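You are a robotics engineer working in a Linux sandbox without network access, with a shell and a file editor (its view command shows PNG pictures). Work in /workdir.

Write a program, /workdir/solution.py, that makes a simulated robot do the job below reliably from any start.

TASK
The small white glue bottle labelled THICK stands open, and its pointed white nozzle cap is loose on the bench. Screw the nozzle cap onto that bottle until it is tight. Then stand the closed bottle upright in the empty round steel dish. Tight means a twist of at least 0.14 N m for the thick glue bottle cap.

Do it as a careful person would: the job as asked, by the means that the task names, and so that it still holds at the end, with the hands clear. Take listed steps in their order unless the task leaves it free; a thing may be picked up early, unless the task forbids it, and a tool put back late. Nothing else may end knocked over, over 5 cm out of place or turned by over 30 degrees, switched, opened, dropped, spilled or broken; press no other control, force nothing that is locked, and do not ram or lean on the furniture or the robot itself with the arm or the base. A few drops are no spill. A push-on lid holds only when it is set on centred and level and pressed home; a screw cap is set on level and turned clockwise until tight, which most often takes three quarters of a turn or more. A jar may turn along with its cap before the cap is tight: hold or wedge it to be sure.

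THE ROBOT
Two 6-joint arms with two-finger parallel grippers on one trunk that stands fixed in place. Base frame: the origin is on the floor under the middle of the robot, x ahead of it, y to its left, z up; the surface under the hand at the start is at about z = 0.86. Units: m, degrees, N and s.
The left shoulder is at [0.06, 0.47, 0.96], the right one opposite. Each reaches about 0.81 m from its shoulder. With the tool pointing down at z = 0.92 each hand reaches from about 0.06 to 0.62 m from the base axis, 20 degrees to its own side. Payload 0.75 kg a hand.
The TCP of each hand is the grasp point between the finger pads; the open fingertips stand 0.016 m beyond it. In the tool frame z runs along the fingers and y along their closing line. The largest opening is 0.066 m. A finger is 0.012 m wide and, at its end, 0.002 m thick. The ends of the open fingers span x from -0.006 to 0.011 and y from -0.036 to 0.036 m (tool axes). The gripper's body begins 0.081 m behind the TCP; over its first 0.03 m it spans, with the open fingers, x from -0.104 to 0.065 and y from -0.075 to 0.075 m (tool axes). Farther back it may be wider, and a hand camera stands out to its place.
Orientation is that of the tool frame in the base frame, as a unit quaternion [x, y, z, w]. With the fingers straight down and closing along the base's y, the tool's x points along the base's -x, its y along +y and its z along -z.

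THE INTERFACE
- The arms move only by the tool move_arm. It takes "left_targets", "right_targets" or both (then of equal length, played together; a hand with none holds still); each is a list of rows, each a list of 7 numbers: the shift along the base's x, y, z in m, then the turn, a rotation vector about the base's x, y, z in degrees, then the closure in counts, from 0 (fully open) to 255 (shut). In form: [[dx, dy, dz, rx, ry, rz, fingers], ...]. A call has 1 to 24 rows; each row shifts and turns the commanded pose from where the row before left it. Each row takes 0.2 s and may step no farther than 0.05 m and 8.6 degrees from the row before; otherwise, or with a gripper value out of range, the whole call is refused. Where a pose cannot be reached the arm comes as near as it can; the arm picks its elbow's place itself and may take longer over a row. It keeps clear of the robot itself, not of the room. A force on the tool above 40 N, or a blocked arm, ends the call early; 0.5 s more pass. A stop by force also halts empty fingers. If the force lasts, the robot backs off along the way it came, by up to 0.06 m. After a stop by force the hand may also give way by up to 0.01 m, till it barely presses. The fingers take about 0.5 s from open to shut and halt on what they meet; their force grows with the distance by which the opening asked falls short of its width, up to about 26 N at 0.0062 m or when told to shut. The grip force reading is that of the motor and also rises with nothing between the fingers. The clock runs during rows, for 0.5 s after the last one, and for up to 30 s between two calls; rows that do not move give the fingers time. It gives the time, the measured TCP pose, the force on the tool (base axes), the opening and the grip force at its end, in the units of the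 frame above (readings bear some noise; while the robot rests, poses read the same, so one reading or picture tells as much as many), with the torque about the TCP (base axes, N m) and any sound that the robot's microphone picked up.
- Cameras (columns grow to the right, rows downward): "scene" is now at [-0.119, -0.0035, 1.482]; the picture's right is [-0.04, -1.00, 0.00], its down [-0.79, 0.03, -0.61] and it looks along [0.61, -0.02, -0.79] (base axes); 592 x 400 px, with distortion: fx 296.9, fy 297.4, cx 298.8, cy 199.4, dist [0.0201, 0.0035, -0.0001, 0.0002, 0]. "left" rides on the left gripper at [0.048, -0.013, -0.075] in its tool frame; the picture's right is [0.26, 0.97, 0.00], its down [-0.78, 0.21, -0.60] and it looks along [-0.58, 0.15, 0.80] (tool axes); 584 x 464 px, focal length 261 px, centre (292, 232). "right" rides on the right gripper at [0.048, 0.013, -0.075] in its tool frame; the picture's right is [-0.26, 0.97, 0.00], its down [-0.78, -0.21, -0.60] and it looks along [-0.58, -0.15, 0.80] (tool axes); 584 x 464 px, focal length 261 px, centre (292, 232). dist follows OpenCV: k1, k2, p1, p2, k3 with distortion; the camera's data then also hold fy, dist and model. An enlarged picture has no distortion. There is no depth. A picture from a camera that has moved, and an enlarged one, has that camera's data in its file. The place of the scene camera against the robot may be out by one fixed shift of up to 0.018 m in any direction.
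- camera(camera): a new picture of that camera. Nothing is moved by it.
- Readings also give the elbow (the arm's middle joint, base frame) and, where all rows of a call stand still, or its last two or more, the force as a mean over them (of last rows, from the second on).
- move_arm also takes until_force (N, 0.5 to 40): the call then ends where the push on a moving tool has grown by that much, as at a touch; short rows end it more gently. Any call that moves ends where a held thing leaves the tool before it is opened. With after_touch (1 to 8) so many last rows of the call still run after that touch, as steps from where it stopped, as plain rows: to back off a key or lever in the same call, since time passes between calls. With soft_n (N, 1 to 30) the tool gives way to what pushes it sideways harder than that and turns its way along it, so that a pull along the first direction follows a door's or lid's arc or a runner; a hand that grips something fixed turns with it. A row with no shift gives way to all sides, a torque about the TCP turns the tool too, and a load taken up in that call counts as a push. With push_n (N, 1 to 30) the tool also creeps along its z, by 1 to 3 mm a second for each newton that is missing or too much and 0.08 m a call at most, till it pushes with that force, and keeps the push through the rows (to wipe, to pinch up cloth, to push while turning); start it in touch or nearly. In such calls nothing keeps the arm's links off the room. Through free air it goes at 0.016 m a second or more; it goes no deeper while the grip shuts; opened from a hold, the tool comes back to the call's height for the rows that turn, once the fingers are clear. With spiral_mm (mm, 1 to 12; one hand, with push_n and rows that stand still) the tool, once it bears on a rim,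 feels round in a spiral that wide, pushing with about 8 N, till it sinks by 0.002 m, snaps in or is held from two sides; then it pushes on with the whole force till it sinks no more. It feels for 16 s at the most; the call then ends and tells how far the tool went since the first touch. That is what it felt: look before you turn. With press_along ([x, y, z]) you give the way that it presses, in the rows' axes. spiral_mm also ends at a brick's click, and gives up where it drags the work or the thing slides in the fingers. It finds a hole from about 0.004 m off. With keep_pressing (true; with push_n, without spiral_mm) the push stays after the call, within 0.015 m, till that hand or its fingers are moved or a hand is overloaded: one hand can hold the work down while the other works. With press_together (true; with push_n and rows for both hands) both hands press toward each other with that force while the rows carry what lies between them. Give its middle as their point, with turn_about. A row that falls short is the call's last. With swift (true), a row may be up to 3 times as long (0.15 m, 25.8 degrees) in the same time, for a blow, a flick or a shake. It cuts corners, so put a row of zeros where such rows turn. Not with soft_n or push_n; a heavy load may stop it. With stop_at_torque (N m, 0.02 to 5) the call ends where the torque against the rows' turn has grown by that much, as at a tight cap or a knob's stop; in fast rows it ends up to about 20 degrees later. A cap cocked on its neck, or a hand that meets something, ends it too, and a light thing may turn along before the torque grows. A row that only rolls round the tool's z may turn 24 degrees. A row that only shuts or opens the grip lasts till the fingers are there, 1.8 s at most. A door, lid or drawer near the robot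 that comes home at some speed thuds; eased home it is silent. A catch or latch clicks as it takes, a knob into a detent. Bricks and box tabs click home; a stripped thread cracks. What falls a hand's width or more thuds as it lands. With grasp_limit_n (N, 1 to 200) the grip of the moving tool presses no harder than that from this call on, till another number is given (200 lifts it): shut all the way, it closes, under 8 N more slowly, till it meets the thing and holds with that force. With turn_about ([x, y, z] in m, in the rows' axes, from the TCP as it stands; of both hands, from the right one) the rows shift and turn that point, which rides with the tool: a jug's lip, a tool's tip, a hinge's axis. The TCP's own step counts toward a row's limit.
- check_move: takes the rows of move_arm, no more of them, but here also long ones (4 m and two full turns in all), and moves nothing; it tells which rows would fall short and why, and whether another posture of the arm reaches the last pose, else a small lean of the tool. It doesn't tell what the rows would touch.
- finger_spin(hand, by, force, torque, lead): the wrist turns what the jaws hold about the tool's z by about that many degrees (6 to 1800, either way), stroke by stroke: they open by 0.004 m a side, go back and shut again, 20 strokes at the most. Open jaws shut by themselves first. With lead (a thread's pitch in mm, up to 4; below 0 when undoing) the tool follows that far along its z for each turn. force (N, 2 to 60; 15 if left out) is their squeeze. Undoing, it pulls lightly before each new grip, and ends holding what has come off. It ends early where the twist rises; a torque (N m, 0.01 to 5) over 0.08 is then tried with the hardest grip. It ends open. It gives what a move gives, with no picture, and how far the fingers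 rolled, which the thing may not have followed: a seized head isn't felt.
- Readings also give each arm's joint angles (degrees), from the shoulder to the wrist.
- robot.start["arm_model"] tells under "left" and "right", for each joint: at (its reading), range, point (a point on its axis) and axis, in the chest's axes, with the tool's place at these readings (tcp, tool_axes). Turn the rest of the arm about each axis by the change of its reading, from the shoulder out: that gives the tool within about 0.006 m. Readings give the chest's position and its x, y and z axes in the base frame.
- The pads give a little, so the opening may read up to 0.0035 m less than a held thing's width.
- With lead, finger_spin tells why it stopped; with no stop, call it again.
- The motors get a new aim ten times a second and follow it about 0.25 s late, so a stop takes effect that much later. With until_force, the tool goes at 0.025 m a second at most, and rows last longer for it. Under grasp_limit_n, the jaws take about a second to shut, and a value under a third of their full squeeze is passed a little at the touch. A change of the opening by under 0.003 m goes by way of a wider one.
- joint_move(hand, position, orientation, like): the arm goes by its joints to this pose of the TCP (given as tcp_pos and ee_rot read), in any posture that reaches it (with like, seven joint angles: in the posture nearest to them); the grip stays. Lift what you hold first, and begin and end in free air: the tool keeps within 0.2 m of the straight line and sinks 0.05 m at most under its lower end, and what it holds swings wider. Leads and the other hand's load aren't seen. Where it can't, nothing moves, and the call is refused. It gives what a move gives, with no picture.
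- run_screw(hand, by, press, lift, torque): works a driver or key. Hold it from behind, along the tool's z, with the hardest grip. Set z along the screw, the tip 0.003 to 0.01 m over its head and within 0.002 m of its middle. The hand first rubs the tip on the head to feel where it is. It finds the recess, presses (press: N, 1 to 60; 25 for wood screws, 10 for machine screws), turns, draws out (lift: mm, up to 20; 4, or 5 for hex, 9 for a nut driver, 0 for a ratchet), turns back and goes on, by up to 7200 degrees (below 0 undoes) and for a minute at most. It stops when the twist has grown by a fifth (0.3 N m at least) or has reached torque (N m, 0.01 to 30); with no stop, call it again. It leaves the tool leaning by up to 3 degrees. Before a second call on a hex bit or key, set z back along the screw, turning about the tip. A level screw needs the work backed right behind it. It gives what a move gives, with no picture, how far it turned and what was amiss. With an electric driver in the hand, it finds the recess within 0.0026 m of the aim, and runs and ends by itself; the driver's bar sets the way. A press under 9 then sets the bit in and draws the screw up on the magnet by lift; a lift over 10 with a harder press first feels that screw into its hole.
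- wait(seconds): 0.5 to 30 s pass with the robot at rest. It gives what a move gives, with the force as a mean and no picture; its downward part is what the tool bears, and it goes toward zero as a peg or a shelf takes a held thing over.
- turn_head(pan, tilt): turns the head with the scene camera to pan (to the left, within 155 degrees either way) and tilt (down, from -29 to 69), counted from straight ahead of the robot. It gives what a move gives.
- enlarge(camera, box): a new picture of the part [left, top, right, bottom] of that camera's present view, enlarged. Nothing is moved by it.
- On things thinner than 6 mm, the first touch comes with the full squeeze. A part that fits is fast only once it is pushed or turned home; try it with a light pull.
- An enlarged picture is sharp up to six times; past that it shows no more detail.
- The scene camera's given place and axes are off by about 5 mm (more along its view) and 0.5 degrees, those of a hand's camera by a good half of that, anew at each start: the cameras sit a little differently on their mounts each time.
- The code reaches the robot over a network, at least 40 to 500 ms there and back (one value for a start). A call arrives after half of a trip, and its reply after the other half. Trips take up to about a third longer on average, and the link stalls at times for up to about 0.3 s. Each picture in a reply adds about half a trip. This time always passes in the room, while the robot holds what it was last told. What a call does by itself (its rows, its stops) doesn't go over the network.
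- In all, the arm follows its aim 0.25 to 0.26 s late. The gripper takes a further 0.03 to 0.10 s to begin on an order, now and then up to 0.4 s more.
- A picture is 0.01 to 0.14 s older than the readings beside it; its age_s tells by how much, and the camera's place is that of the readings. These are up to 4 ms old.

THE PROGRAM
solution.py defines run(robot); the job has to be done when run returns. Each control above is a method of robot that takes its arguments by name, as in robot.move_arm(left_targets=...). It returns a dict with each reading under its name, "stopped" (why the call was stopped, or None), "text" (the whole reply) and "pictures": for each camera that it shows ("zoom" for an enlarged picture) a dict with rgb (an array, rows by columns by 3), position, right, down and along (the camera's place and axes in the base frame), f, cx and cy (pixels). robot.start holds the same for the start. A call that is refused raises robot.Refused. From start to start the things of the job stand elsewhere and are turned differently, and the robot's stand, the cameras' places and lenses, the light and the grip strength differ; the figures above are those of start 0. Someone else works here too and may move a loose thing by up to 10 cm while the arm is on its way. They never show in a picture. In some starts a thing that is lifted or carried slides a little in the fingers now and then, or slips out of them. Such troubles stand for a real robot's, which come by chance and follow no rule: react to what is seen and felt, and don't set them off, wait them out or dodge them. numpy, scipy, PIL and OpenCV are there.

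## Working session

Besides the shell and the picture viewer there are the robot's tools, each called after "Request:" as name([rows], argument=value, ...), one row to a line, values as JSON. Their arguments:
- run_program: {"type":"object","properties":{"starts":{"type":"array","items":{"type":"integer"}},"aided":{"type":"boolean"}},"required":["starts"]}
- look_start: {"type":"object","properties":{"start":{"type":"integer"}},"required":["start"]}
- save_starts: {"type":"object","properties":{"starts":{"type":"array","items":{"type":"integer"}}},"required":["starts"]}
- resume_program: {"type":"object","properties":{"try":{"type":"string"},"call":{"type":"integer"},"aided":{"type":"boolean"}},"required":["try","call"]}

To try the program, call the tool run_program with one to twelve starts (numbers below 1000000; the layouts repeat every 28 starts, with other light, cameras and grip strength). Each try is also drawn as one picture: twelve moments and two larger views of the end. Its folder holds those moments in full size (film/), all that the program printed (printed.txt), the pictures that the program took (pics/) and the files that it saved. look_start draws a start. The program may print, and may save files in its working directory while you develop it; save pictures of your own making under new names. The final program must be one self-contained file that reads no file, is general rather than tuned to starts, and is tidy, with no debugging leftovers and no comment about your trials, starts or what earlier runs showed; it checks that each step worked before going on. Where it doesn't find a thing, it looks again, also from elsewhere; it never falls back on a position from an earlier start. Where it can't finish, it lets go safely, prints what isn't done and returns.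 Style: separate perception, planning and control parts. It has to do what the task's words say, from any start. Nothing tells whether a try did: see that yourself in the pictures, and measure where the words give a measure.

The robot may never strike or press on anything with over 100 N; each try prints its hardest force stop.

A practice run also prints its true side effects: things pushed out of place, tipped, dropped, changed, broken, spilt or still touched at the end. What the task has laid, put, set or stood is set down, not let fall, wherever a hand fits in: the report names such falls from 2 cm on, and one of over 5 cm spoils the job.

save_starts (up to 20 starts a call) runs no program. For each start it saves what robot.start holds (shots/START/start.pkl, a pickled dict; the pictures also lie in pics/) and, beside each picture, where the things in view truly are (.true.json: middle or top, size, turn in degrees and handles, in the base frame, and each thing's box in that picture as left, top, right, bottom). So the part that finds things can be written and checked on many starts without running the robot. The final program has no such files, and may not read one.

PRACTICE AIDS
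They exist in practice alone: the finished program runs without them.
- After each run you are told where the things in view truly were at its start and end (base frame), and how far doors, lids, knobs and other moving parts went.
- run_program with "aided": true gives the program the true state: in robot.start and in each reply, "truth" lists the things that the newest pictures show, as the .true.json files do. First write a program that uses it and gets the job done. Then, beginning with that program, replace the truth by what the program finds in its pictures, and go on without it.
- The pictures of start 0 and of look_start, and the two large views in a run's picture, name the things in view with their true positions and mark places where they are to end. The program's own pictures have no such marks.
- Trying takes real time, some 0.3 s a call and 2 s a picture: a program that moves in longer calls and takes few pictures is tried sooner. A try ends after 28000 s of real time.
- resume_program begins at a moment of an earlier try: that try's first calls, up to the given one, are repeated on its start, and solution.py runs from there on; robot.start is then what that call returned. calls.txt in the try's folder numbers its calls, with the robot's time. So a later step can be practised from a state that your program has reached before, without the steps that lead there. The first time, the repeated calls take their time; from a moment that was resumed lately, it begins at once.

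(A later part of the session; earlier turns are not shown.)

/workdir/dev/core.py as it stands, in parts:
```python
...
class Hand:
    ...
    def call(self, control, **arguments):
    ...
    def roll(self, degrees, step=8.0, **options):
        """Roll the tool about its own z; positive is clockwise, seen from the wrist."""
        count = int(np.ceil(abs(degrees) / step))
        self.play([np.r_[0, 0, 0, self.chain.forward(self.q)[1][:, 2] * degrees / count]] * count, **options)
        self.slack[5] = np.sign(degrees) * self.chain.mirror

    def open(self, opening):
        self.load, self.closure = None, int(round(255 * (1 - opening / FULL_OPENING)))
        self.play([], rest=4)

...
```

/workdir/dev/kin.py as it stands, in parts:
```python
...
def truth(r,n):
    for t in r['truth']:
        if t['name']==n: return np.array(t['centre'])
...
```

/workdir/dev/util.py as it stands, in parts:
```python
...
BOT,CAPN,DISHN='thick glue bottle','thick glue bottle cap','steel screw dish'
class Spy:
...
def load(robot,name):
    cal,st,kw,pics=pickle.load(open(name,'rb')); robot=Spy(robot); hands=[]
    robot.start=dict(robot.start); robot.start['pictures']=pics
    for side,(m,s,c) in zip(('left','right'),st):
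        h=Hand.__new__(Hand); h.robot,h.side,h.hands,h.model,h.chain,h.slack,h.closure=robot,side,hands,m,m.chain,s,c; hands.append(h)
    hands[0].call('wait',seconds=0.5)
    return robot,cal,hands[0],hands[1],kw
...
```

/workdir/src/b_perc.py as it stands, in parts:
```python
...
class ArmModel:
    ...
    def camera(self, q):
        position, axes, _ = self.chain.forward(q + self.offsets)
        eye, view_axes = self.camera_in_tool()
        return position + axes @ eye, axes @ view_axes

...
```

View /tmp/m.png

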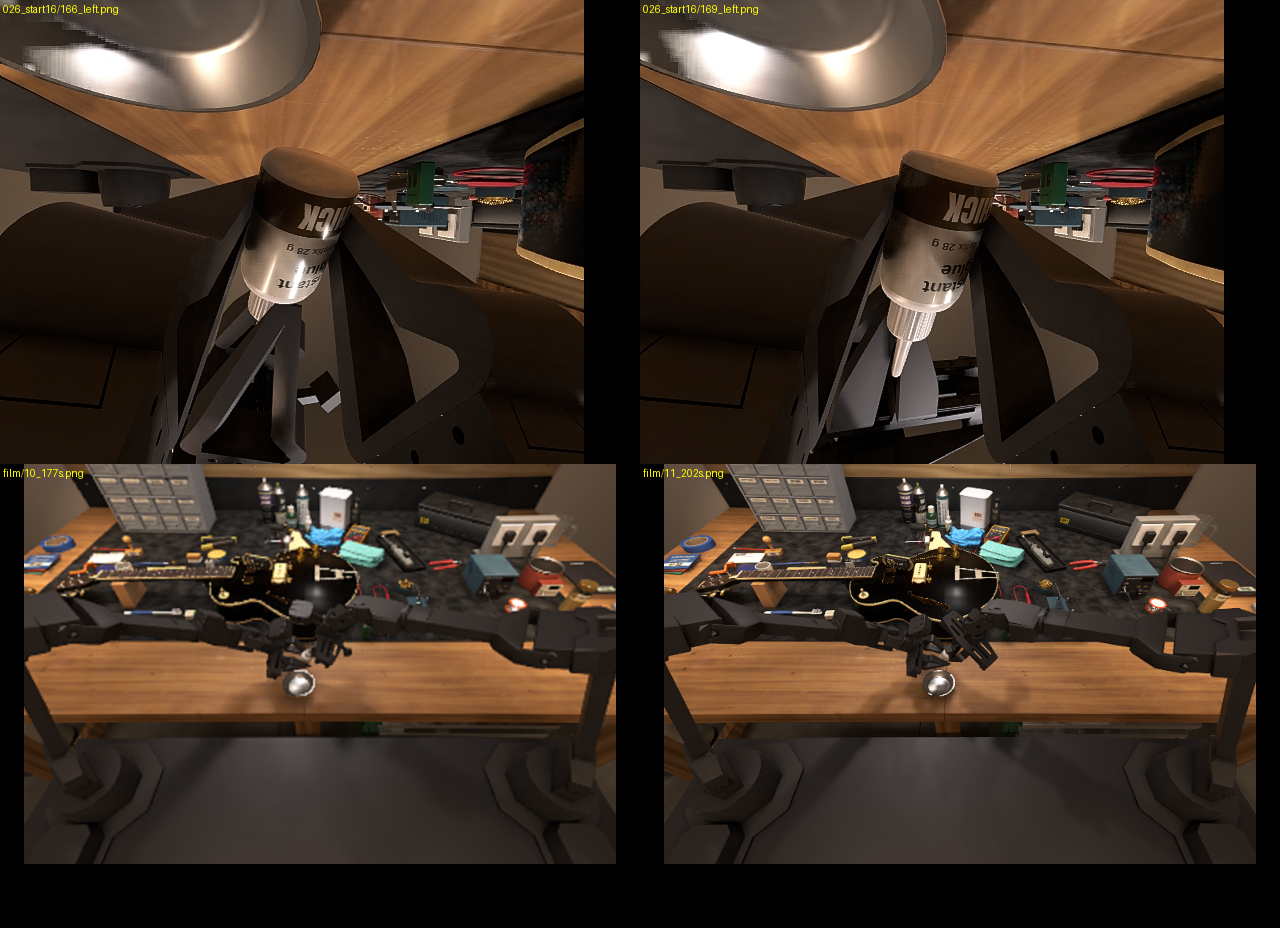

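```bash
cd /workdir && ls runs; for r in 021 022; do echo == $r; cat runs/${r}*/printed.txt | cut -c1-200 | head -70; done; cat runs/022*/solution.py
```

```text
002_start1
003_start4
004_start7
005_start9
006_start9
007_start13
007_start7
007_start9
008_start16
009_start13
009_start7
009_start9
010_start16
011_start16
012_start16
012_start7
013_start16
013_start7
014_start16
015_start16
016_start16
017_start16
018_start16
019_start16
020_start16
021_start16
022_start28
022_start29
022_start30
022_start31
022_start33
022_start34
022_start39
022_start42
022_start47
023_start16
024_start16
025_start16
026_start16
== 021
start q6 -17.9 Mz 0.051 L 0.188 tcp [350.55  29.58 964.3 ] w 16.6  -135.0 -136.0 32
dict_keys(['stopped', 'text', 'taken', 'truth', 'pictures'])
free q6 14.5 Mz -0.042 L 0.071 tcp [350.17  29.53 963.93] w 16.6  -166.0 -136.0 32
free q6 47.5 Mz -0.021 L 0.129 tcp [349.29  28.63 964.36] w 16.6  166.0 -136.0 32
free q6 80.0 Mz -0.001 L 0.143 tcp [348.8   28.51 964.38] w 16.6  141.0 -136.0 32
time: 123.9
left_tcp_pos: [0.3683, 0.0294, 0.9244]
left_ee_rot: [0.691, 0.544, -0.297, 0.372]
left_force: [-4.4, 2.9, 2.3]
left_mean force: [-4.13, 3.05, 2.75]
left_moment: [0.13, 0.01, -0.04]
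left_width: 0.0257
left_grasp_force: 23.9
left_joint angles: [41.5, 23.0, 0.0, 103.7, 80.3, 39.8, -122.7]
left_elbow: [0.1886, 0.3568, 1.213]
right_tcp_pos: [0.3603, 0.0301, 0.9735]
right_ee_rot: [0.164, 0.936, 0.289, 0.119]
right_force: [0.2, -1.9, -5.0]
right_mean force: [-0.31, -2.22, -4.81]
right_moment: [0.02, 0.04, 0.06]
right_width: 0.0166
right_grasp_force: 24.2
right_joint angles: [59.3, 23.6, 0.0, 81.2, -1.5, 38.8, 80.1]
right_elbow: [0.1514, -0.3216, 1.21]
chest position: [-0.0002, 0.0001, 0.96]
chest axes: [[1.0, 0.0, 0.0], [0.0, 1.0, 0.0], [0.0, 0.0, 1.0]]
head pan, tilt: [-11.0, 53.1]
step q6 85.4 Mz -0.016 L 0.116 tcp [348.93  28.44 964.6 ] w 16.6  136.0 -136.0 32
step q6 91.1 Mz -0.033 L 0.052 tcp [348.86  28.39 964.63] w 16.6  132.0 -136.0 33
step q6 95.9 Mz -0.028 L 0.016 tcp [348.96  28.37 964.8 ] w 16.6  127.0 -136.0 33
step q6 101.7 Mz -0.107 L 0.010 tcp [348.9   28.36 964.88] w 16.6  122.0 -136.0 33
step q6 107.1 Mz -0.041 L 0.173 tcp [349.02  28.45 964.95] w 16.6  118.0 -136.0 33
step q6 112.4 Mz -0.152 L 0.072 tcp [348.95  28.48 964.98] w 16.6  113.0 -136.0 33
step q6 117.2 Mz -0.203 L 0.054 tcp [349.11  28.44 965.02] w 16.6  108.0 -136.0 33
step q6 122.8 Mz -0.167 L 0.097 tcp [348.94  28.46 965.04] w 16.6  103.0 -136.0 33
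step q6 128.2 Mz -0.204 L 0.137 tcp [348.89  28.46 964.94] w 16.7  98.0 -136.0 33
step q6 133.4 Mz -0.236 L 0.136 tcp [348.83  28.51 964.98] w 16.9  94.0 -136.0 33
step q6 138.2 Mz -0.242 L 0.189 tcp [348.8   28.31 964.88] w 17.0  90.0 -136.0 33
step q6 143.9 Mz -0.418 L 0.155 tcp [348.64  28.34 965.01] w 16.8  88.0 -137.0 34
step q6 149.6 Mz -0.196 L 0.252 tcp [348.51  28.55 965.02] w 17.2  88.0 -137.0 34
step q6 154.6 Mz -0.341 L 0.114 tcp [348.39  28.75 965.11] w 17.1  88.0 -137.0 34
step q6 159.7 Mz -0.235 L 0.199 tcp [348.39  28.84 965.39] w 16.7  88.0 -137.0 34
step q6 165.2 Mz -0.384 L 0.115 tcp [348.01  28.91 965.57] w 16.7  88.0 -138.0 34
step q6 170.9 Mz -0.320 L 0.178 tcp [347.92  29.07 965.82] w 16.7  86.0 -138.0 35
step q6 174.8 Mz -0.194 L 0.124 tcp [347.77  28.94 966.19] w 16.8  87.0 -138.0 35
== 022
[0.34 0.54 1.07] [-15.76 -14.99 103.71   1.08  89.4   -0.74]
[ 0.34 -0.4   1.07] [ 14.05 -14.88 104.34   0.89  88.4   -0.71]
[0.34 0.54 1.07] [-15.74 -14.93 104.19   0.98  88.85  -0.85]
[ 0.34 -0.4   1.07] [ 14.32 -14.9  104.33   0.55  88.46  -0.56]
[0.34 0.54 1.07] [-15.93 -15.18 104.1    1.14  88.96  -1.15]
[ 0.34 -0.4   1.07] [ 14.87 -15.13 104.77   0.41  88.16  -0.13]
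[0.34 0.54 1.07] [-15.86 -15.23 104.26   1.    88.97  -0.96]
[ 0.34 -0.4   1.07] [ 14.1  -14.99 104.05   0.95  89.26  -1.01]
[0.34 0.54 1.07] [-15.84 -14.78 103.81   1.1   88.98  -0.71]
[ 0.34 -0.4   1.07] [ 14.45 -15.45 104.92   0.53  88.31  -0.66]
[0.34 0.55 1.07] [-15.97 -15.02 104.25   1.13  88.67  -1.18]
[ 0.34 -0.4   1.07] [ 14.05 -15.39 104.19   1.24  89.03  -1.18]
[0.34 0.54 1.07] [-15.75 -15.21 103.88   0.88  89.32  -0.73]
[ 0.34 -0.4   1.07] [ 14.59 -14.75 103.88   0.67  88.86  -0.29]
[0.34 0.54 1.07] [-15.86 -15.09 104.5    0.96  88.8   -0.85]
[ 0.34 -0.4   1.07] [ 14.05 -14.63 103.51   0.94  89.34  -0.94]
[0.34 0.55 1.07] [-15.94 -15.01 104.5    0.88  88.49  -0.93]
[ 0.34 -0.4   1.07] [ 14.19 -15.18 103.44   1.04  89.82  -0.92]
import sys; sys.path.insert(0,'/workdir/dev')
from util import *
def run(robot):
    robot=Spy(robot); hands=[]; L=Hand(robot,'left',hands); R=Hand(robot,'right',hands)
    for H,s in((L,1),(R,-1)):
        q=np.radians([-15*s,-15,105,0,88,0]); n=int(np.abs(q-H.q).max()/0.08)+1
        H.follow([H.q+(q-H.q)*(i+1)/n for i in range(n)]); print(H.pose[0],np.degrees(H.q))
    robot.turn_head(pan=0,tilt=50)
    pic=robot.camera(camera='scene')['pictures']['scene']; tiles=[]
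    for y in(-0.22,0.05,0.32):
        tiles.append(robot.enlarge(camera='scene',box=zoom_box(pic,*camera_pose(pic),np.array([0.40,y,0.88]),0.16))['pictures']['zoom'])
    pickle.dump((pic,tiles,robot.truth),open('survey.pkl','wb'))
import sys; sys.path.insert(0,'/workdir/dev')
from util import *
def run(robot):
    robot=Spy(robot); hands=[]; L=Hand(robot,'left',hands); R=Hand(robot,'right',hands)
    for H,s in((L,1),(R,-1)):
        q=np.radians([-15*s,-15,105,0,88,0]); n=int(np.abs(q-H.q).max()/0.08)+1
        H.follow([H.q+(q-H.q)*(i+1)/n for i in range(n)]); print(H.pose[0],np.degrees(H.q))
    robot.turn_head(pan=0,tilt=50)
    pic=robot.camera(camera='scene')['pictures']['scene']; tiles=[]
    for y in(-0.22,0.05,0.32):
        tiles.append(robot.enlarge(camera='scene',box=zoom_box(pic,*camera_pose(pic),np.array([0.40,y,0.88]),0.16))['pictures']['zoom'])
    pickle.dump((pic,tiles,robot.truth),open('survey.pkl','wb'))
import sys; sys.path.insert(0,'/workdir/dev')
from util import *
def run(robot):
    robot=Spy(robot); hands=[]; L=Hand(robot,'left',hands); R=Hand(robot,'right',hands)
    for H,s in((L,1),(R,-1)):
        q=np.radians([-15*s,-15,105,0,88,0]); n=int(np.abs(q-H.q).max()/0.08)+1
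        H.follow([H.q+(q-H.q)*(i+1)/n for i in range(n)]); print(H.pose[0],np.degrees(H.q))
    robot.turn_head(pan=0,tilt=50)
    pic=robot.camera(camera='scene')['pictures']['scene']; tiles=[]
    for y in(-0.22,0.05,0.32):
        tiles.append(robot.enlarge(camera='scene',box=zoom_box(pic,*camera_pose(pic),np.array([0.40,y,0.88]),0.16))['pictures']['zoom'])
    pickle.dump((pic,tiles,robot.truth),open('survey.pkl','wb'))
import sys; sys.path.insert(0,'/workdir/dev')
from util import *
def run(robot):
    robot=Spy(robot); hands=[]; L=Hand(robot,'left',hands); R=Hand(robot,'right',hands)
    for H,s in((L,1),(R,-1)):
        q=np.radians([-15*s,-15,105,0,88,0]); n=int(np.abs(q-H.q).max()/0.08)+1
        H.follow([H.q+(q-H.q)*(i+1)/n for i in range(n)]); print(H.pose[0],np.degrees(H.q))
    robot.turn_head(pan=0,tilt=50)
    pic=robot.camera(camera='scene')['pictures']['scene']; tiles=[]
    for y in(-0.22,0.05,0.32):
        tiles.append(robot.enlarge(camera='scene',box=zoom_box(pic,*camera_pose(pic),np.array([0.40,y,0.88]),0.16))['pictures']['zoom'])
    pickle.dump((pic,tiles,robot.truth),open('survey.pkl','wb'))
import sys; sys.path.insert(0,'/workdir/dev')
from util import *
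def run(robot):
    robot=Spy(robot); hands=[]; L=Hand(robot,'left',hands); R=Hand(robot,'right',hands)
    for H,s in((L,1),(R,-1)):
        q=np.radians([-15*s,-15,105,0,88,0]); n=int(np.abs(q-H.q).max()/0.08)+1
        H.follow([H.q+(q-H.q)*(i+1)/n for i in range(n)]); print(H.pose[0],np.degrees(H.q))
    robot.turn_head(pan=0,tilt=50)
    pic=robot.camera(camera='scene')['pictures']['scene']; tiles=[]
    for y in(-0.22,0.05,0.32):
        tiles.append(robot.enlarge(camera='scene',box=zoom_box(pic,*camera_pose(pic),np.array([0.40,y,0.88]),0.16))['pictures']['zoom'])
    pickle.dump((pic,tiles,robot.truth),open('survey.pkl','wb'))
import sys; sys.path.insert(0,'/workdir/dev')
from util import *
def run(robot):
    robot=Spy(robot); hands=[]; L=Hand(robot,'left',hands); R=Hand(robot,'right',hands)
    for H,s in((L,1),(R,-1)):
        q=np.radians([-15*s,-15,105,0,88,0]); n=int(np.abs(q-H.q).max()/0.08)+1
        H.follow([H.q+(q-H.q)*(i+1)/n for i in range(n)]); print(H.pose[0],np.degrees(H.q))
    robot.turn_head(pan=0,tilt=50)
    pic=robot.camera(camera='scene')['pictures']['scene']; tiles=[]
    for y in(-0.22,0.05,0.32):
        tiles.append(robot.enlarge(camera='scene',box=zoom_box(pic,*camera_pose(pic),np.array([0.40,y,0.88]),0.16))['pictures']['zoom'])
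    pickle.dump((pic,tiles,robot.truth),open('survey.pkl','wb'))
import sys; sys.path.insert(0,'/workdir/dev')
from util import *
def run(robot):
    robot=Spy(robot); hands=[]; L=Hand(robot,'left',hands); R=Hand(robot,'right',hands)
    for H,s in((L,1),(R,-1)):
        q=np.radians([-15*s,-15,105,0,88,0]); n=int(np.abs(q-H.q).max()/0.08)+1
        H.follow([H.q+(q-H.q)*(i+1)/n for i in range(n)]); print(H.pose[0],np.degrees(H.q))
    robot.turn_head(pan=0,tilt=50)
    pic=robot.camera(camera='scene')['pictures']['scene']; tiles=[]
    for y in(-0.22,0.05,0.32):
        tiles.append(robot.enlarge(camera='scene',box=zoom_box(pic,*camera_pose(pic),np.array([0.40,y,0.88]),0.16))['pictures']['zoom'])
    pickle.dump((pic,tiles,robot.truth),open('survey.pkl','wb'))
import sys; sys.path.insert(0,'/workdir/dev')
from util import *
def run(robot):
    robot=Spy(robot); hands=[]; L=Hand(robot,'left',hands); R=Hand(robot,'right',hands)
    for H,s in((L,1),(R,-1)):
        q=np.radians([-15*s,-15,105,0,88,0]); n=int(np.abs(q-H.q).max()/0.08)+1
        H.follow([H.q+(q-H.q)*(i+1)/n for i in range(n)]); print(H.pose[0],np.degrees(H.q))
    robot.turn_head(pan=0,tilt=50)
    pic=robot.camera(camera='scene')['pictures']['scene']; tiles=[]
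    for y in(-0.22,0.05,0.32):
        tiles.append(robot.enlarge(camera='scene',box=zoom_box(pic,*camera_pose(pic),np.array([0.40,y,0.88]),0.16))['pictures']['zoom'])
    pickle.dump((pic,tiles,robot.truth),open('survey.pkl','wb'))
import sys; sys.path.insert(0,'/workdir/dev')
from util import *
def run(robot):
    robot=Spy(robot); hands=[]; L=Hand(robot,'left',hands); R=Hand(robot,'right',hands)
    for H,s in((L,1),(R,-1)):
        q=np.radians([-15*s,-15,105,0,88,0]); n=int(np.abs(q-H.q).max()/0.08)+1
        H.follow([H.q+(q-H.q)*(i+1)/n for i in range(n)]); print(H.pose[0],np.degrees(H.q))
    robot.turn_head(pan=0,tilt=50)
    pic=robot.camera(camera='scene')['pictures']['scene']; tiles=[]
    for y in(-0.22,0.05,0.32):
        tiles.append(robot.enlarge(camera='scene',box=zoom_box(pic,*camera_pose(pic),np.array([0.40,y,0.88]),0.16))['pictures']['zoom'])
    pickle.dump((pic,tiles,robot.truth),open('survey.pkl','wb'))
```

```bash
cd /workdir && cat > solution.py <<'EOF'
import sys; sys.path.insert(0,'/workdir/dev')
from dbg import *
def run(robot):
    robot=Spy(robot); job=pickle.load(open('/workdir/runs/023_start16/state_223.pkl','rb'))
    for h in job.hands: h.robot=robot; h.closure=255; h.load=None
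    R=job.right; L=job.left; R.call('wait',seconds=0.5)
    def tr(tag):
        tw=R.twist; r=robot.last; robot.camera(camera='right'); c=np.array(robot.truth[CAPN]['centre']); b=np.array(robot.truth[BOT]['centre']); p,A=R.pose
        print(tag,'q6 %.0f tw %.2f'%(np.degrees(R.q[5]),tw),robot.truth[CAPN]['yaw'],robot.truth[BOT]['yaw'],'w %.1f'%(R.width*1000),'cap',c*1000,'tcp',p*1000,'F',r['right_force'],r['left_force'],'d %.1f'%(1000*np.linalg.norm(c-b)))
    tr('0')
    for i in range(16):
        try: R.roll(10,step=5,rest=0)
        except Failure as e: print(e)
        tr(i)
        if R.width<0.005: break
EOF
```

```text
(no output)
```

Request:
resume_program(try="023_start16", call=119, aided=true)

```text
start 16: the program ran to its end; ended at 168 s after 26 calls; force stops 0; side effects: thick glue is still touched; thick glue/cap is still touched; picture: runs/027_start16/film.png
truly, at the start (base frame, m): thick glue bottle middle [0.401, -0.075, 0.889], turned -176.0 degrees; screw dish top [0.315, 0.068, 0.862], turned -175.0 degrees; steel screw dish middle [0.315, 0.068, 0.869], turned -175.0 degrees; thick glue bottle cap middle [0.35, -0.13, 0.881], turned -90.0 degrees; green battery middle [0.51, -0.135, 0.887], turned -90.0 degrees; black spare pickup middle [0.54, -0.21, 0.873], turned -90.0 degrees; bass thumbwheel middle [0.661, 0.112, 0.971], turned to 0.0 degrees (shut 0.0, open 360.0); soldering iron middle [0.641, -0.335, 0.904], turned 0.0 degrees; pickup selector switch middle [0.6, 0.316, 0.967], turned to -0.0 degrees (shut -22.0, open 22.0); soldering iron stand middle [0.63, -0.335, 0.889], turned -90.0 degrees
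truly, at the end (base frame, m): thick glue bottle middle [0.359, 0.051, 0.928], turned 100.0 degrees; screw dish top [0.315, 0.068, 0.862], turned -175.0 degrees; thick glue bottle cap middle [0.351, 0.039, 0.968], turned 21.0 degrees; steel screw dish middle [0.315, 0.068, 0.869], turned -175.0 degrees; green battery middle [0.51, -0.135, 0.887], turned -90.0 degrees; bass thumbwheel middle [0.661, 0.112, 0.971], turned to 0.0 degrees (shut 0.0, open 360.0); black spare pickup middle [0.54, -0.21, 0.873], turned -90.0 degrees; tailpiece middle [0.7, -0.01, 0.966], turned to -0.0 degrees (shut 0.0, open 110.0); treble thumbwheel middle [0.739, 0.115, 0.971], turned to 0.0 degrees (shut 0.0, open 360.0); gold guitar middle [0.7, 0.399, 0.926], turned -90.0 degrees; neck pickup middle [0.741, 0.225, 0.982], turned -108.0 degrees; red test probe middle [0.671, -0.236, 0.868], turned 180.0 degrees; black test probe middle [0.665, -0.258, 0.868], turned 180.0 degrees; neck volume knob middle [0.797, 0.082, 0.972], turned to 0.0 degrees (shut 0.0, open 300.0)
truly, parts that move: bass thumbwheel turns from 0 (shut) to 360 (open) degrees: 0 at the start, 0 to 0 on the way, 0 at the end; pickup selector switch turns from -22 (shut) to 22 (open) degrees: -0 at the start, -0 to -0 on the way, -0 at the end; tailpiece turns from 0 (shut) to 110 (open) degrees: -0 at the start, -0 to -0 on the way, -0 at the end; neck volume knob turns from 0 (shut) to 300 (open) degrees: 0 at the start, 0 to 0 on the way, 0 at the end; treble thumbwheel turns from 0 (shut) to 360 (open) degrees: 0 at the start, 0 to 0 on the way, 0 at the end
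0 q6 -140 tw -0.02 74.0 108.0 w 16.3 cap [345.  24. 963.] tcp [344.94  28.57 960.32] F [-1.4, -4.4, 0.8] [-6.8, 9.1, 4.5] d 42.2
0 q6 -130 tw 0.03 63.0 108.0 w 16.3 cap [346.  24. 964.] tcp [345.44  28.43 960.27] F [-1.8, -7.3, -0.2] [-6.1, 6.9, 3.2] d 42.8
1 q6 -120 tw 0.07 51.0 108.0 w 16.3 cap [346.  24. 964.] tcp [345.89  28.39 960.12] F [5.2, 4.0, 4.9] [-5.9, 6.0, 2.6] d 43.0
2 q6 -110 tw 0.17 40.0 108.0 w 16.3 cap [346.  24. 964.] tcp [345.81  28.22 959.83] F [3.0, 2.8, 5.6] [-5.4, 5.6, 1.9] d 43.0
3 q6 -100 tw 0.19 31.0 108.0 w 16.3 cap [346.  25. 963.] tcp [345.72  28.04 959.53] F [5.9, 7.0, 5.4] [-5.1, 5.7, 2.8] d 42.2
4 q6 -89 tw 0.19 29.0 108.0 w 16.1 cap [346.  25. 963.] tcp [346.54  27.06 958.74] F [2.3, -1.7, 1.9] [-5.1, 6.3, 1.9] d 42.2
5 q6 -79 tw 0.17 29.0 107.0 w 15.3 cap [347.  26. 963.] tcp [347.88  26.36 958.03] F [7.0, 6.1, 6.0] [-4.4, 6.3, 2.4] d 41.5
6 q6 -68 tw 0.30 22.0 106.0 w 15.2 cap [347.  27. 963.] tcp [347.52  26.25 957.6 ] F [-0.4, -6.3, -0.5] [-6.8, 9.5, 2.1] d 41.5
7 q6 -58 tw 0.20 22.0 105.0 w 14.4 cap [347.  28. 964.] tcp [347.79  25.72 957.27] F [4.1, -0.5, 4.1] [-5.6, 9.8, 2.5] d 42.1
8 q6 -48 tw 0.13 22.0 104.0 w 14.1 cap [348.  30. 964.] tcp [348.04  26.09 957.13] F [3.0, -1.6, 3.5] [-5.0, 10.2, 2.3] d 41.7
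9 q6 -36 tw 0.15 21.0 103.0 w 12.7 cap [349.  32. 965.] tcp [347.09  25.97 956.79] F [2.0, -4.5, 1.5] [-3.8, 8.4, 2.0] d 42.0
10 q6 -26 tw 0.18 22.0 103.0 w 10.6 cap [350.  33. 966.] tcp [346.12  26.64 956.46] F [1.6, 0.0, 3.1] [-3.3, 8.4, 1.2] d 42.9
the right arm was stopped: stopped in row 2 (right hand): the held thing left the tool; the commanded pose is now the measured one
11 q6 -16 tw 0.02 21.0 100.0 w 0.0 cap [351.  39. 968.] tcp [344.38  28.5  956.77] F [-1.9, -3.5, -1.3] [-5.0, 2.0, 0.3] d 42.5
```

```bash
cd /workdir && for r in 016 017 018 019 020; do echo == $r; grep -n "cap \[" runs/${r}*/printed.txt | cut -c1-170 | head -22; done
```

```text
== 016
== 017
26:     cap [0.4, -0.077, 0.939] yaw -11.0 tilt 3 z [0.917, 0.961]  bot [0.401, -0.075, 0.889] yaw -176.0 tilt 1 z [0.86, 0.918]
30:     cap [0.399, -0.077, 0.939] yaw -40.0 tilt 3 z [0.917, 0.961]  bot [0.401, -0.075, 0.889] yaw -178.0 tilt 0 z [0.86, 0.918]
32:     cap [0.399, -0.077, 0.936] yaw -71.0 tilt 3 z [0.914, 0.958]  bot [0.4, -0.076, 0.889] yaw 180.0 tilt 0 z [0.86, 0.918]
34:     cap [0.398, -0.079, 0.935] yaw -100.0 tilt 2 z [0.913, 0.957]  bot [0.399, -0.077, 0.89] yaw 177.0 tilt 2 z [0.86, 0.92]
36:     cap [0.399, -0.08, 0.934] yaw -131.0 tilt 2 z [0.913, 0.956]  bot [0.4, -0.079, 0.889] yaw 147.0 tilt 2 z [0.86, 0.919]
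38:     cap [0.399, -0.08, 0.934] yaw -160.0 tilt 2 z [0.913, 0.956]  bot [0.4, -0.08, 0.889] yaw 117.0 tilt 2 z [0.86, 0.919]
40:     cap [0.399, -0.081, 0.934] yaw 169.0 tilt 3 z [0.912, 0.956]  bot [0.401, -0.08, 0.889] yaw 100.0 tilt 2 z [0.86, 0.919]
42:     cap [0.399, -0.081, 0.934] yaw 139.0 tilt 3 z [0.912, 0.956]  bot [0.401, -0.081, 0.889] yaw 72.0 tilt 2 z [0.86, 0.919]
44:     cap [0.398, -0.081, 0.934] yaw 109.0 tilt 3 z [0.912, 0.956]  bot [0.4, -0.081, 0.89] yaw 43.0 tilt 3 z [0.86, 0.92]
46:     cap [0.398, -0.081, 0.934] yaw 79.0 tilt 3 z [0.912, 0.956]  bot [0.401, -0.081, 0.89] yaw 13.0 tilt 3 z [0.86, 0.92]
48:     cap [0.398, -0.081, 0.934] yaw 49.0 tilt 3 z [0.912, 0.957]  bot [0.401, -0.081, 0.89] yaw -16.0 tilt 3 z [0.86, 0.92]
== 018
2:     cap [0.401, -0.076, 0.934] yaw -102.0 tilt 1 z [0.912, 0.955]  bot [0.401, -0.076, 0.889] yaw 144.0 tilt 1 z [0.859, 0.918]
4:     cap [0.404, -0.074, 0.933] yaw -134.0 tilt 1 z [0.911, 0.955]  bot [0.403, -0.075, 0.889] yaw 143.0 tilt 2 z [0.859, 0.918]
6:     cap [0.405, -0.074, 0.933] yaw -164.0 tilt 2 z [0.911, 0.955]  bot [0.404, -0.074, 0.889] yaw 140.0 tilt 2 z [0.859, 0.918]
8:     cap [0.407, -0.076, 0.933] yaw 166.0 tilt 4 z [0.911, 0.955]  bot [0.405, -0.074, 0.889] yaw 136.0 tilt 3 z [0.859, 0.919]
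10:     cap [0.405, -0.076, 0.933] yaw 134.0 tilt 4 z [0.911, 0.955]  bot [0.405, -0.074, 0.889] yaw 131.0 tilt 3 z [0.859, 0.919]
12:     cap [0.404, -0.074, 0.932] yaw 101.0 tilt 2 z [0.91, 0.954]  bot [0.405, -0.073, 0.889] yaw 129.0 tilt 2 z [0.859, 0.918]
14:     cap [0.405, -0.073, 0.932] yaw 71.0 tilt 1 z [0.91, 0.953]  bot [0.405, -0.072, 0.889] yaw 128.0 tilt 1 z [0.859, 0.918]
16:     cap [0.407, -0.073, 0.931] yaw 41.0 tilt 2 z [0.91, 0.953]  bot [0.406, -0.072, 0.889] yaw 127.0 tilt 1 z [0.859, 0.918]
== 019
2:     cap [0.405, -0.072, 0.932] yaw 41.0 tilt 0 z [0.91, 0.953]  bot [0.405, -0.072, 0.889] yaw 127.0 tilt 0 z [0.86, 0.918]
4:     cap [0.405, -0.07, 0.932] yaw 41.0 tilt 2 z [0.91, 0.954]  bot [0.405, -0.071, 0.889] yaw 127.0 tilt 2 z [0.86, 0.919]
8:     cap [0.406, -0.072, 0.932] yaw 41.0 tilt 0 z [0.91, 0.953]  bot [0.406, -0.072, 0.889] yaw 127.0 tilt 0 z [0.86, 0.918]
11:     cap [0.408, -0.07, 0.931] yaw 41.0 tilt 0 z [0.91, 0.953]  bot [0.408, -0.07, 0.889] yaw 127.0 tilt 0 z [0.86, 0.918]
13:     cap [0.409, -0.07, 0.931] yaw 22.0 tilt 1 z [0.909, 0.953]  bot [0.409, -0.069, 0.889] yaw 125.0 tilt 1 z [0.859, 0.918]
15:     cap [0.409, -0.069, 0.931] yaw 2.0 tilt 1 z [0.909, 0.953]  bot [0.409, -0.068, 0.889] yaw 124.0 tilt 0 z [0.86, 0.918]
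17:     cap [0.411, -0.069, 0.931] yaw -18.0 tilt 1 z [0.909, 0.953]  bot [0.411, -0.068, 0.889] yaw 107.0 tilt 1 z [0.859, 0.918]
19:     cap [0.412, -0.068, 0.931] yaw -37.0 tilt 1 z [0.909, 0.953]  bot [0.412, -0.068, 0.889] yaw 89.0 tilt 0 z [0.86, 0.918]
21:     cap [0.413, -0.068, 0.931] yaw -56.0 tilt 1 z [0.909, 0.953]  bot [0.412, -0.067, 0.889] yaw 71.0 tilt 1 z [0.859, 0.918]
23:     cap [0.414, -0.068, 0.931] yaw -75.0 tilt 3 z [0.909, 0.953]  bot [0.413, -0.067, 0.889] yaw 51.0 tilt 2 z [0.859, 0.918]
25:     cap [0.415, -0.068, 0.931] yaw -95.0 tilt 3 z [0.909, 0.953]  bot [0.414, -0.066, 0.889] yaw 31.0 tilt 2 z [0.859, 0.919]
27:     cap [0.415, -0.069, 0.931] yaw -116.0 tilt 4 z [0.909, 0.953]  bot [0.415, -0.066, 0.889] yaw 11.0 tilt 3 z [0.859, 0.919]
29:     cap [0.415, -0.068, 0.931] yaw -135.0 tilt 3 z [0.909, 0.953]  bot [0.416, -0.067, 0.889] yaw -8.0 tilt 2 z [0.859, 0.919]
31:     cap [0.414, -0.068, 0.931] yaw -156.0 tilt 2 z [0.909, 0.953]  bot [0.415, -0.067, 0.889] yaw -29.0 tilt 2 z [0.859, 0.918]
== 020
2:     cap [0.399, -0.078, 0.934] yaw -101.0 tilt 2 z [0.912, 0.956]  bot [0.4, -0.078, 0.889] yaw 144.0 tilt 1 z [0.859, 0.918]
4:     cap [0.401, -0.077, 0.933] yaw -141.0 tilt 1 z [0.912, 0.955]  bot [0.401, -0.077, 0.889] yaw 142.0 tilt 0 z [0.86, 0.918]
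6:     cap [0.402, -0.077, 0.933] yaw 178.0 tilt 1 z [0.911, 0.955]  bot [0.402, -0.077, 0.889] yaw 140.0 tilt 1 z [0.859, 0.918]
8:     cap [0.403, -0.079, 0.933] yaw 138.0 tilt 3 z [0.911, 0.955]  bot [0.402, -0.077, 0.889] yaw 139.0 tilt 2 z [0.859, 0.919]
10:     cap [0.4, -0.08, 0.959] yaw 138.0 tilt 2 z [0.937, 0.981]  bot [0.398, -0.079, 0.915] yaw 139.0 tilt 2 z [0.885, 0.945]
12:     cap [0.369, 0.018, 0.97] yaw -136.0 tilt 32 z [0.946, 0.994]  bot [0.378, 0.04, 0.933] yaw -135.0 tilt 32 z [0.898, 0.968]
20:     cap [0.368, 0.017, 0.972] yaw -136.0 tilt 33 z [0.948, 0.996]  bot [0.377, 0.039, 0.935] yaw -136.0 tilt 33 z [0.9, 0.97]
22:     cap [0.368, 0.017, 0.972] yaw -136.0 tilt 33 z [0.948, 0.996]  bot [0.377, 0.039, 0.935] yaw -136.0 tilt 33 z [0.9, 0.97]
26:     cap [0.368, 0.015, 0.966] yaw 97.0 tilt 35 z [0.942, 0.991]  bot [0.377, 0.037, 0.932] yaw -136.0 tilt 35 z [0.896, 0.967]
28:     cap [0.368, 0.015, 0.966] yaw 97.0 tilt 35 z [0.942, 0.991]  bot [0.377, 0.037, 0.932] yaw -136.0 tilt 35 z [0.896, 0.967]
```

```bash
cd /workdir && sed -n 23,29p runs/020*/printed.txt | cut -c1-600; grep -n "spin" runs/*/solution.py | cut -c1-220
```

```text
saved at 103
dict_keys(['stopped', 'text', 'time', 'left_tcp_pos', 'left_ee_rot', 'left_force', 'left_moment', 'left_width', 'left_grasp_force', 'left_joint angles', 'left_elbow', 'right_tcp_pos', 'right_ee_rot', 'right_force', 'right_moment', 'right_width', 'right_grasp_force', 'right_joint angles', 'right_elbow', 'chest position', 'chest axes', 'head pan, tilt', 'fingers rolled', 'strokes', 'truth', 'pictures'])
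spin n32 t189.9 tcp [345.94  18.12 966.34] q6 175 F [6.4 8.7 1.1] Mz -0.056 w 65.7 | stopped: the force on the tool changed by as much as was asked; the commanded pose is now the measured one | fingers rolled: 148.0 | strokes: 5
     cap [0.368, 0.015, 0.966] yaw 97.0 tilt 35 z [0.942, 0.991]  bot [0.377, 0.037, 0.932] yaw -136.0 tilt 35 z [0.896, 0.967]
left n33 tNone tcp [369.6  30.8 920.1] q6 -123 F [-0.5  0.   1.3] Mz 0.044 w 25.0 | taken
     cap [0.368, 0.015, 0.966] yaw 97.0 tilt 35 z [0.942, 0.991]  bot [0.377, 0.037, 0.932] yaw -136.0 tilt 35 z [0.896, 0.967]
runs/020_start16/solution.py:28:    r=R.call('finger_spin',hand='right',by=400,force=15,torque=0.2,lead=3); print(r.keys()); show(robot,R,'spin'); show(robot,L,'left')
```

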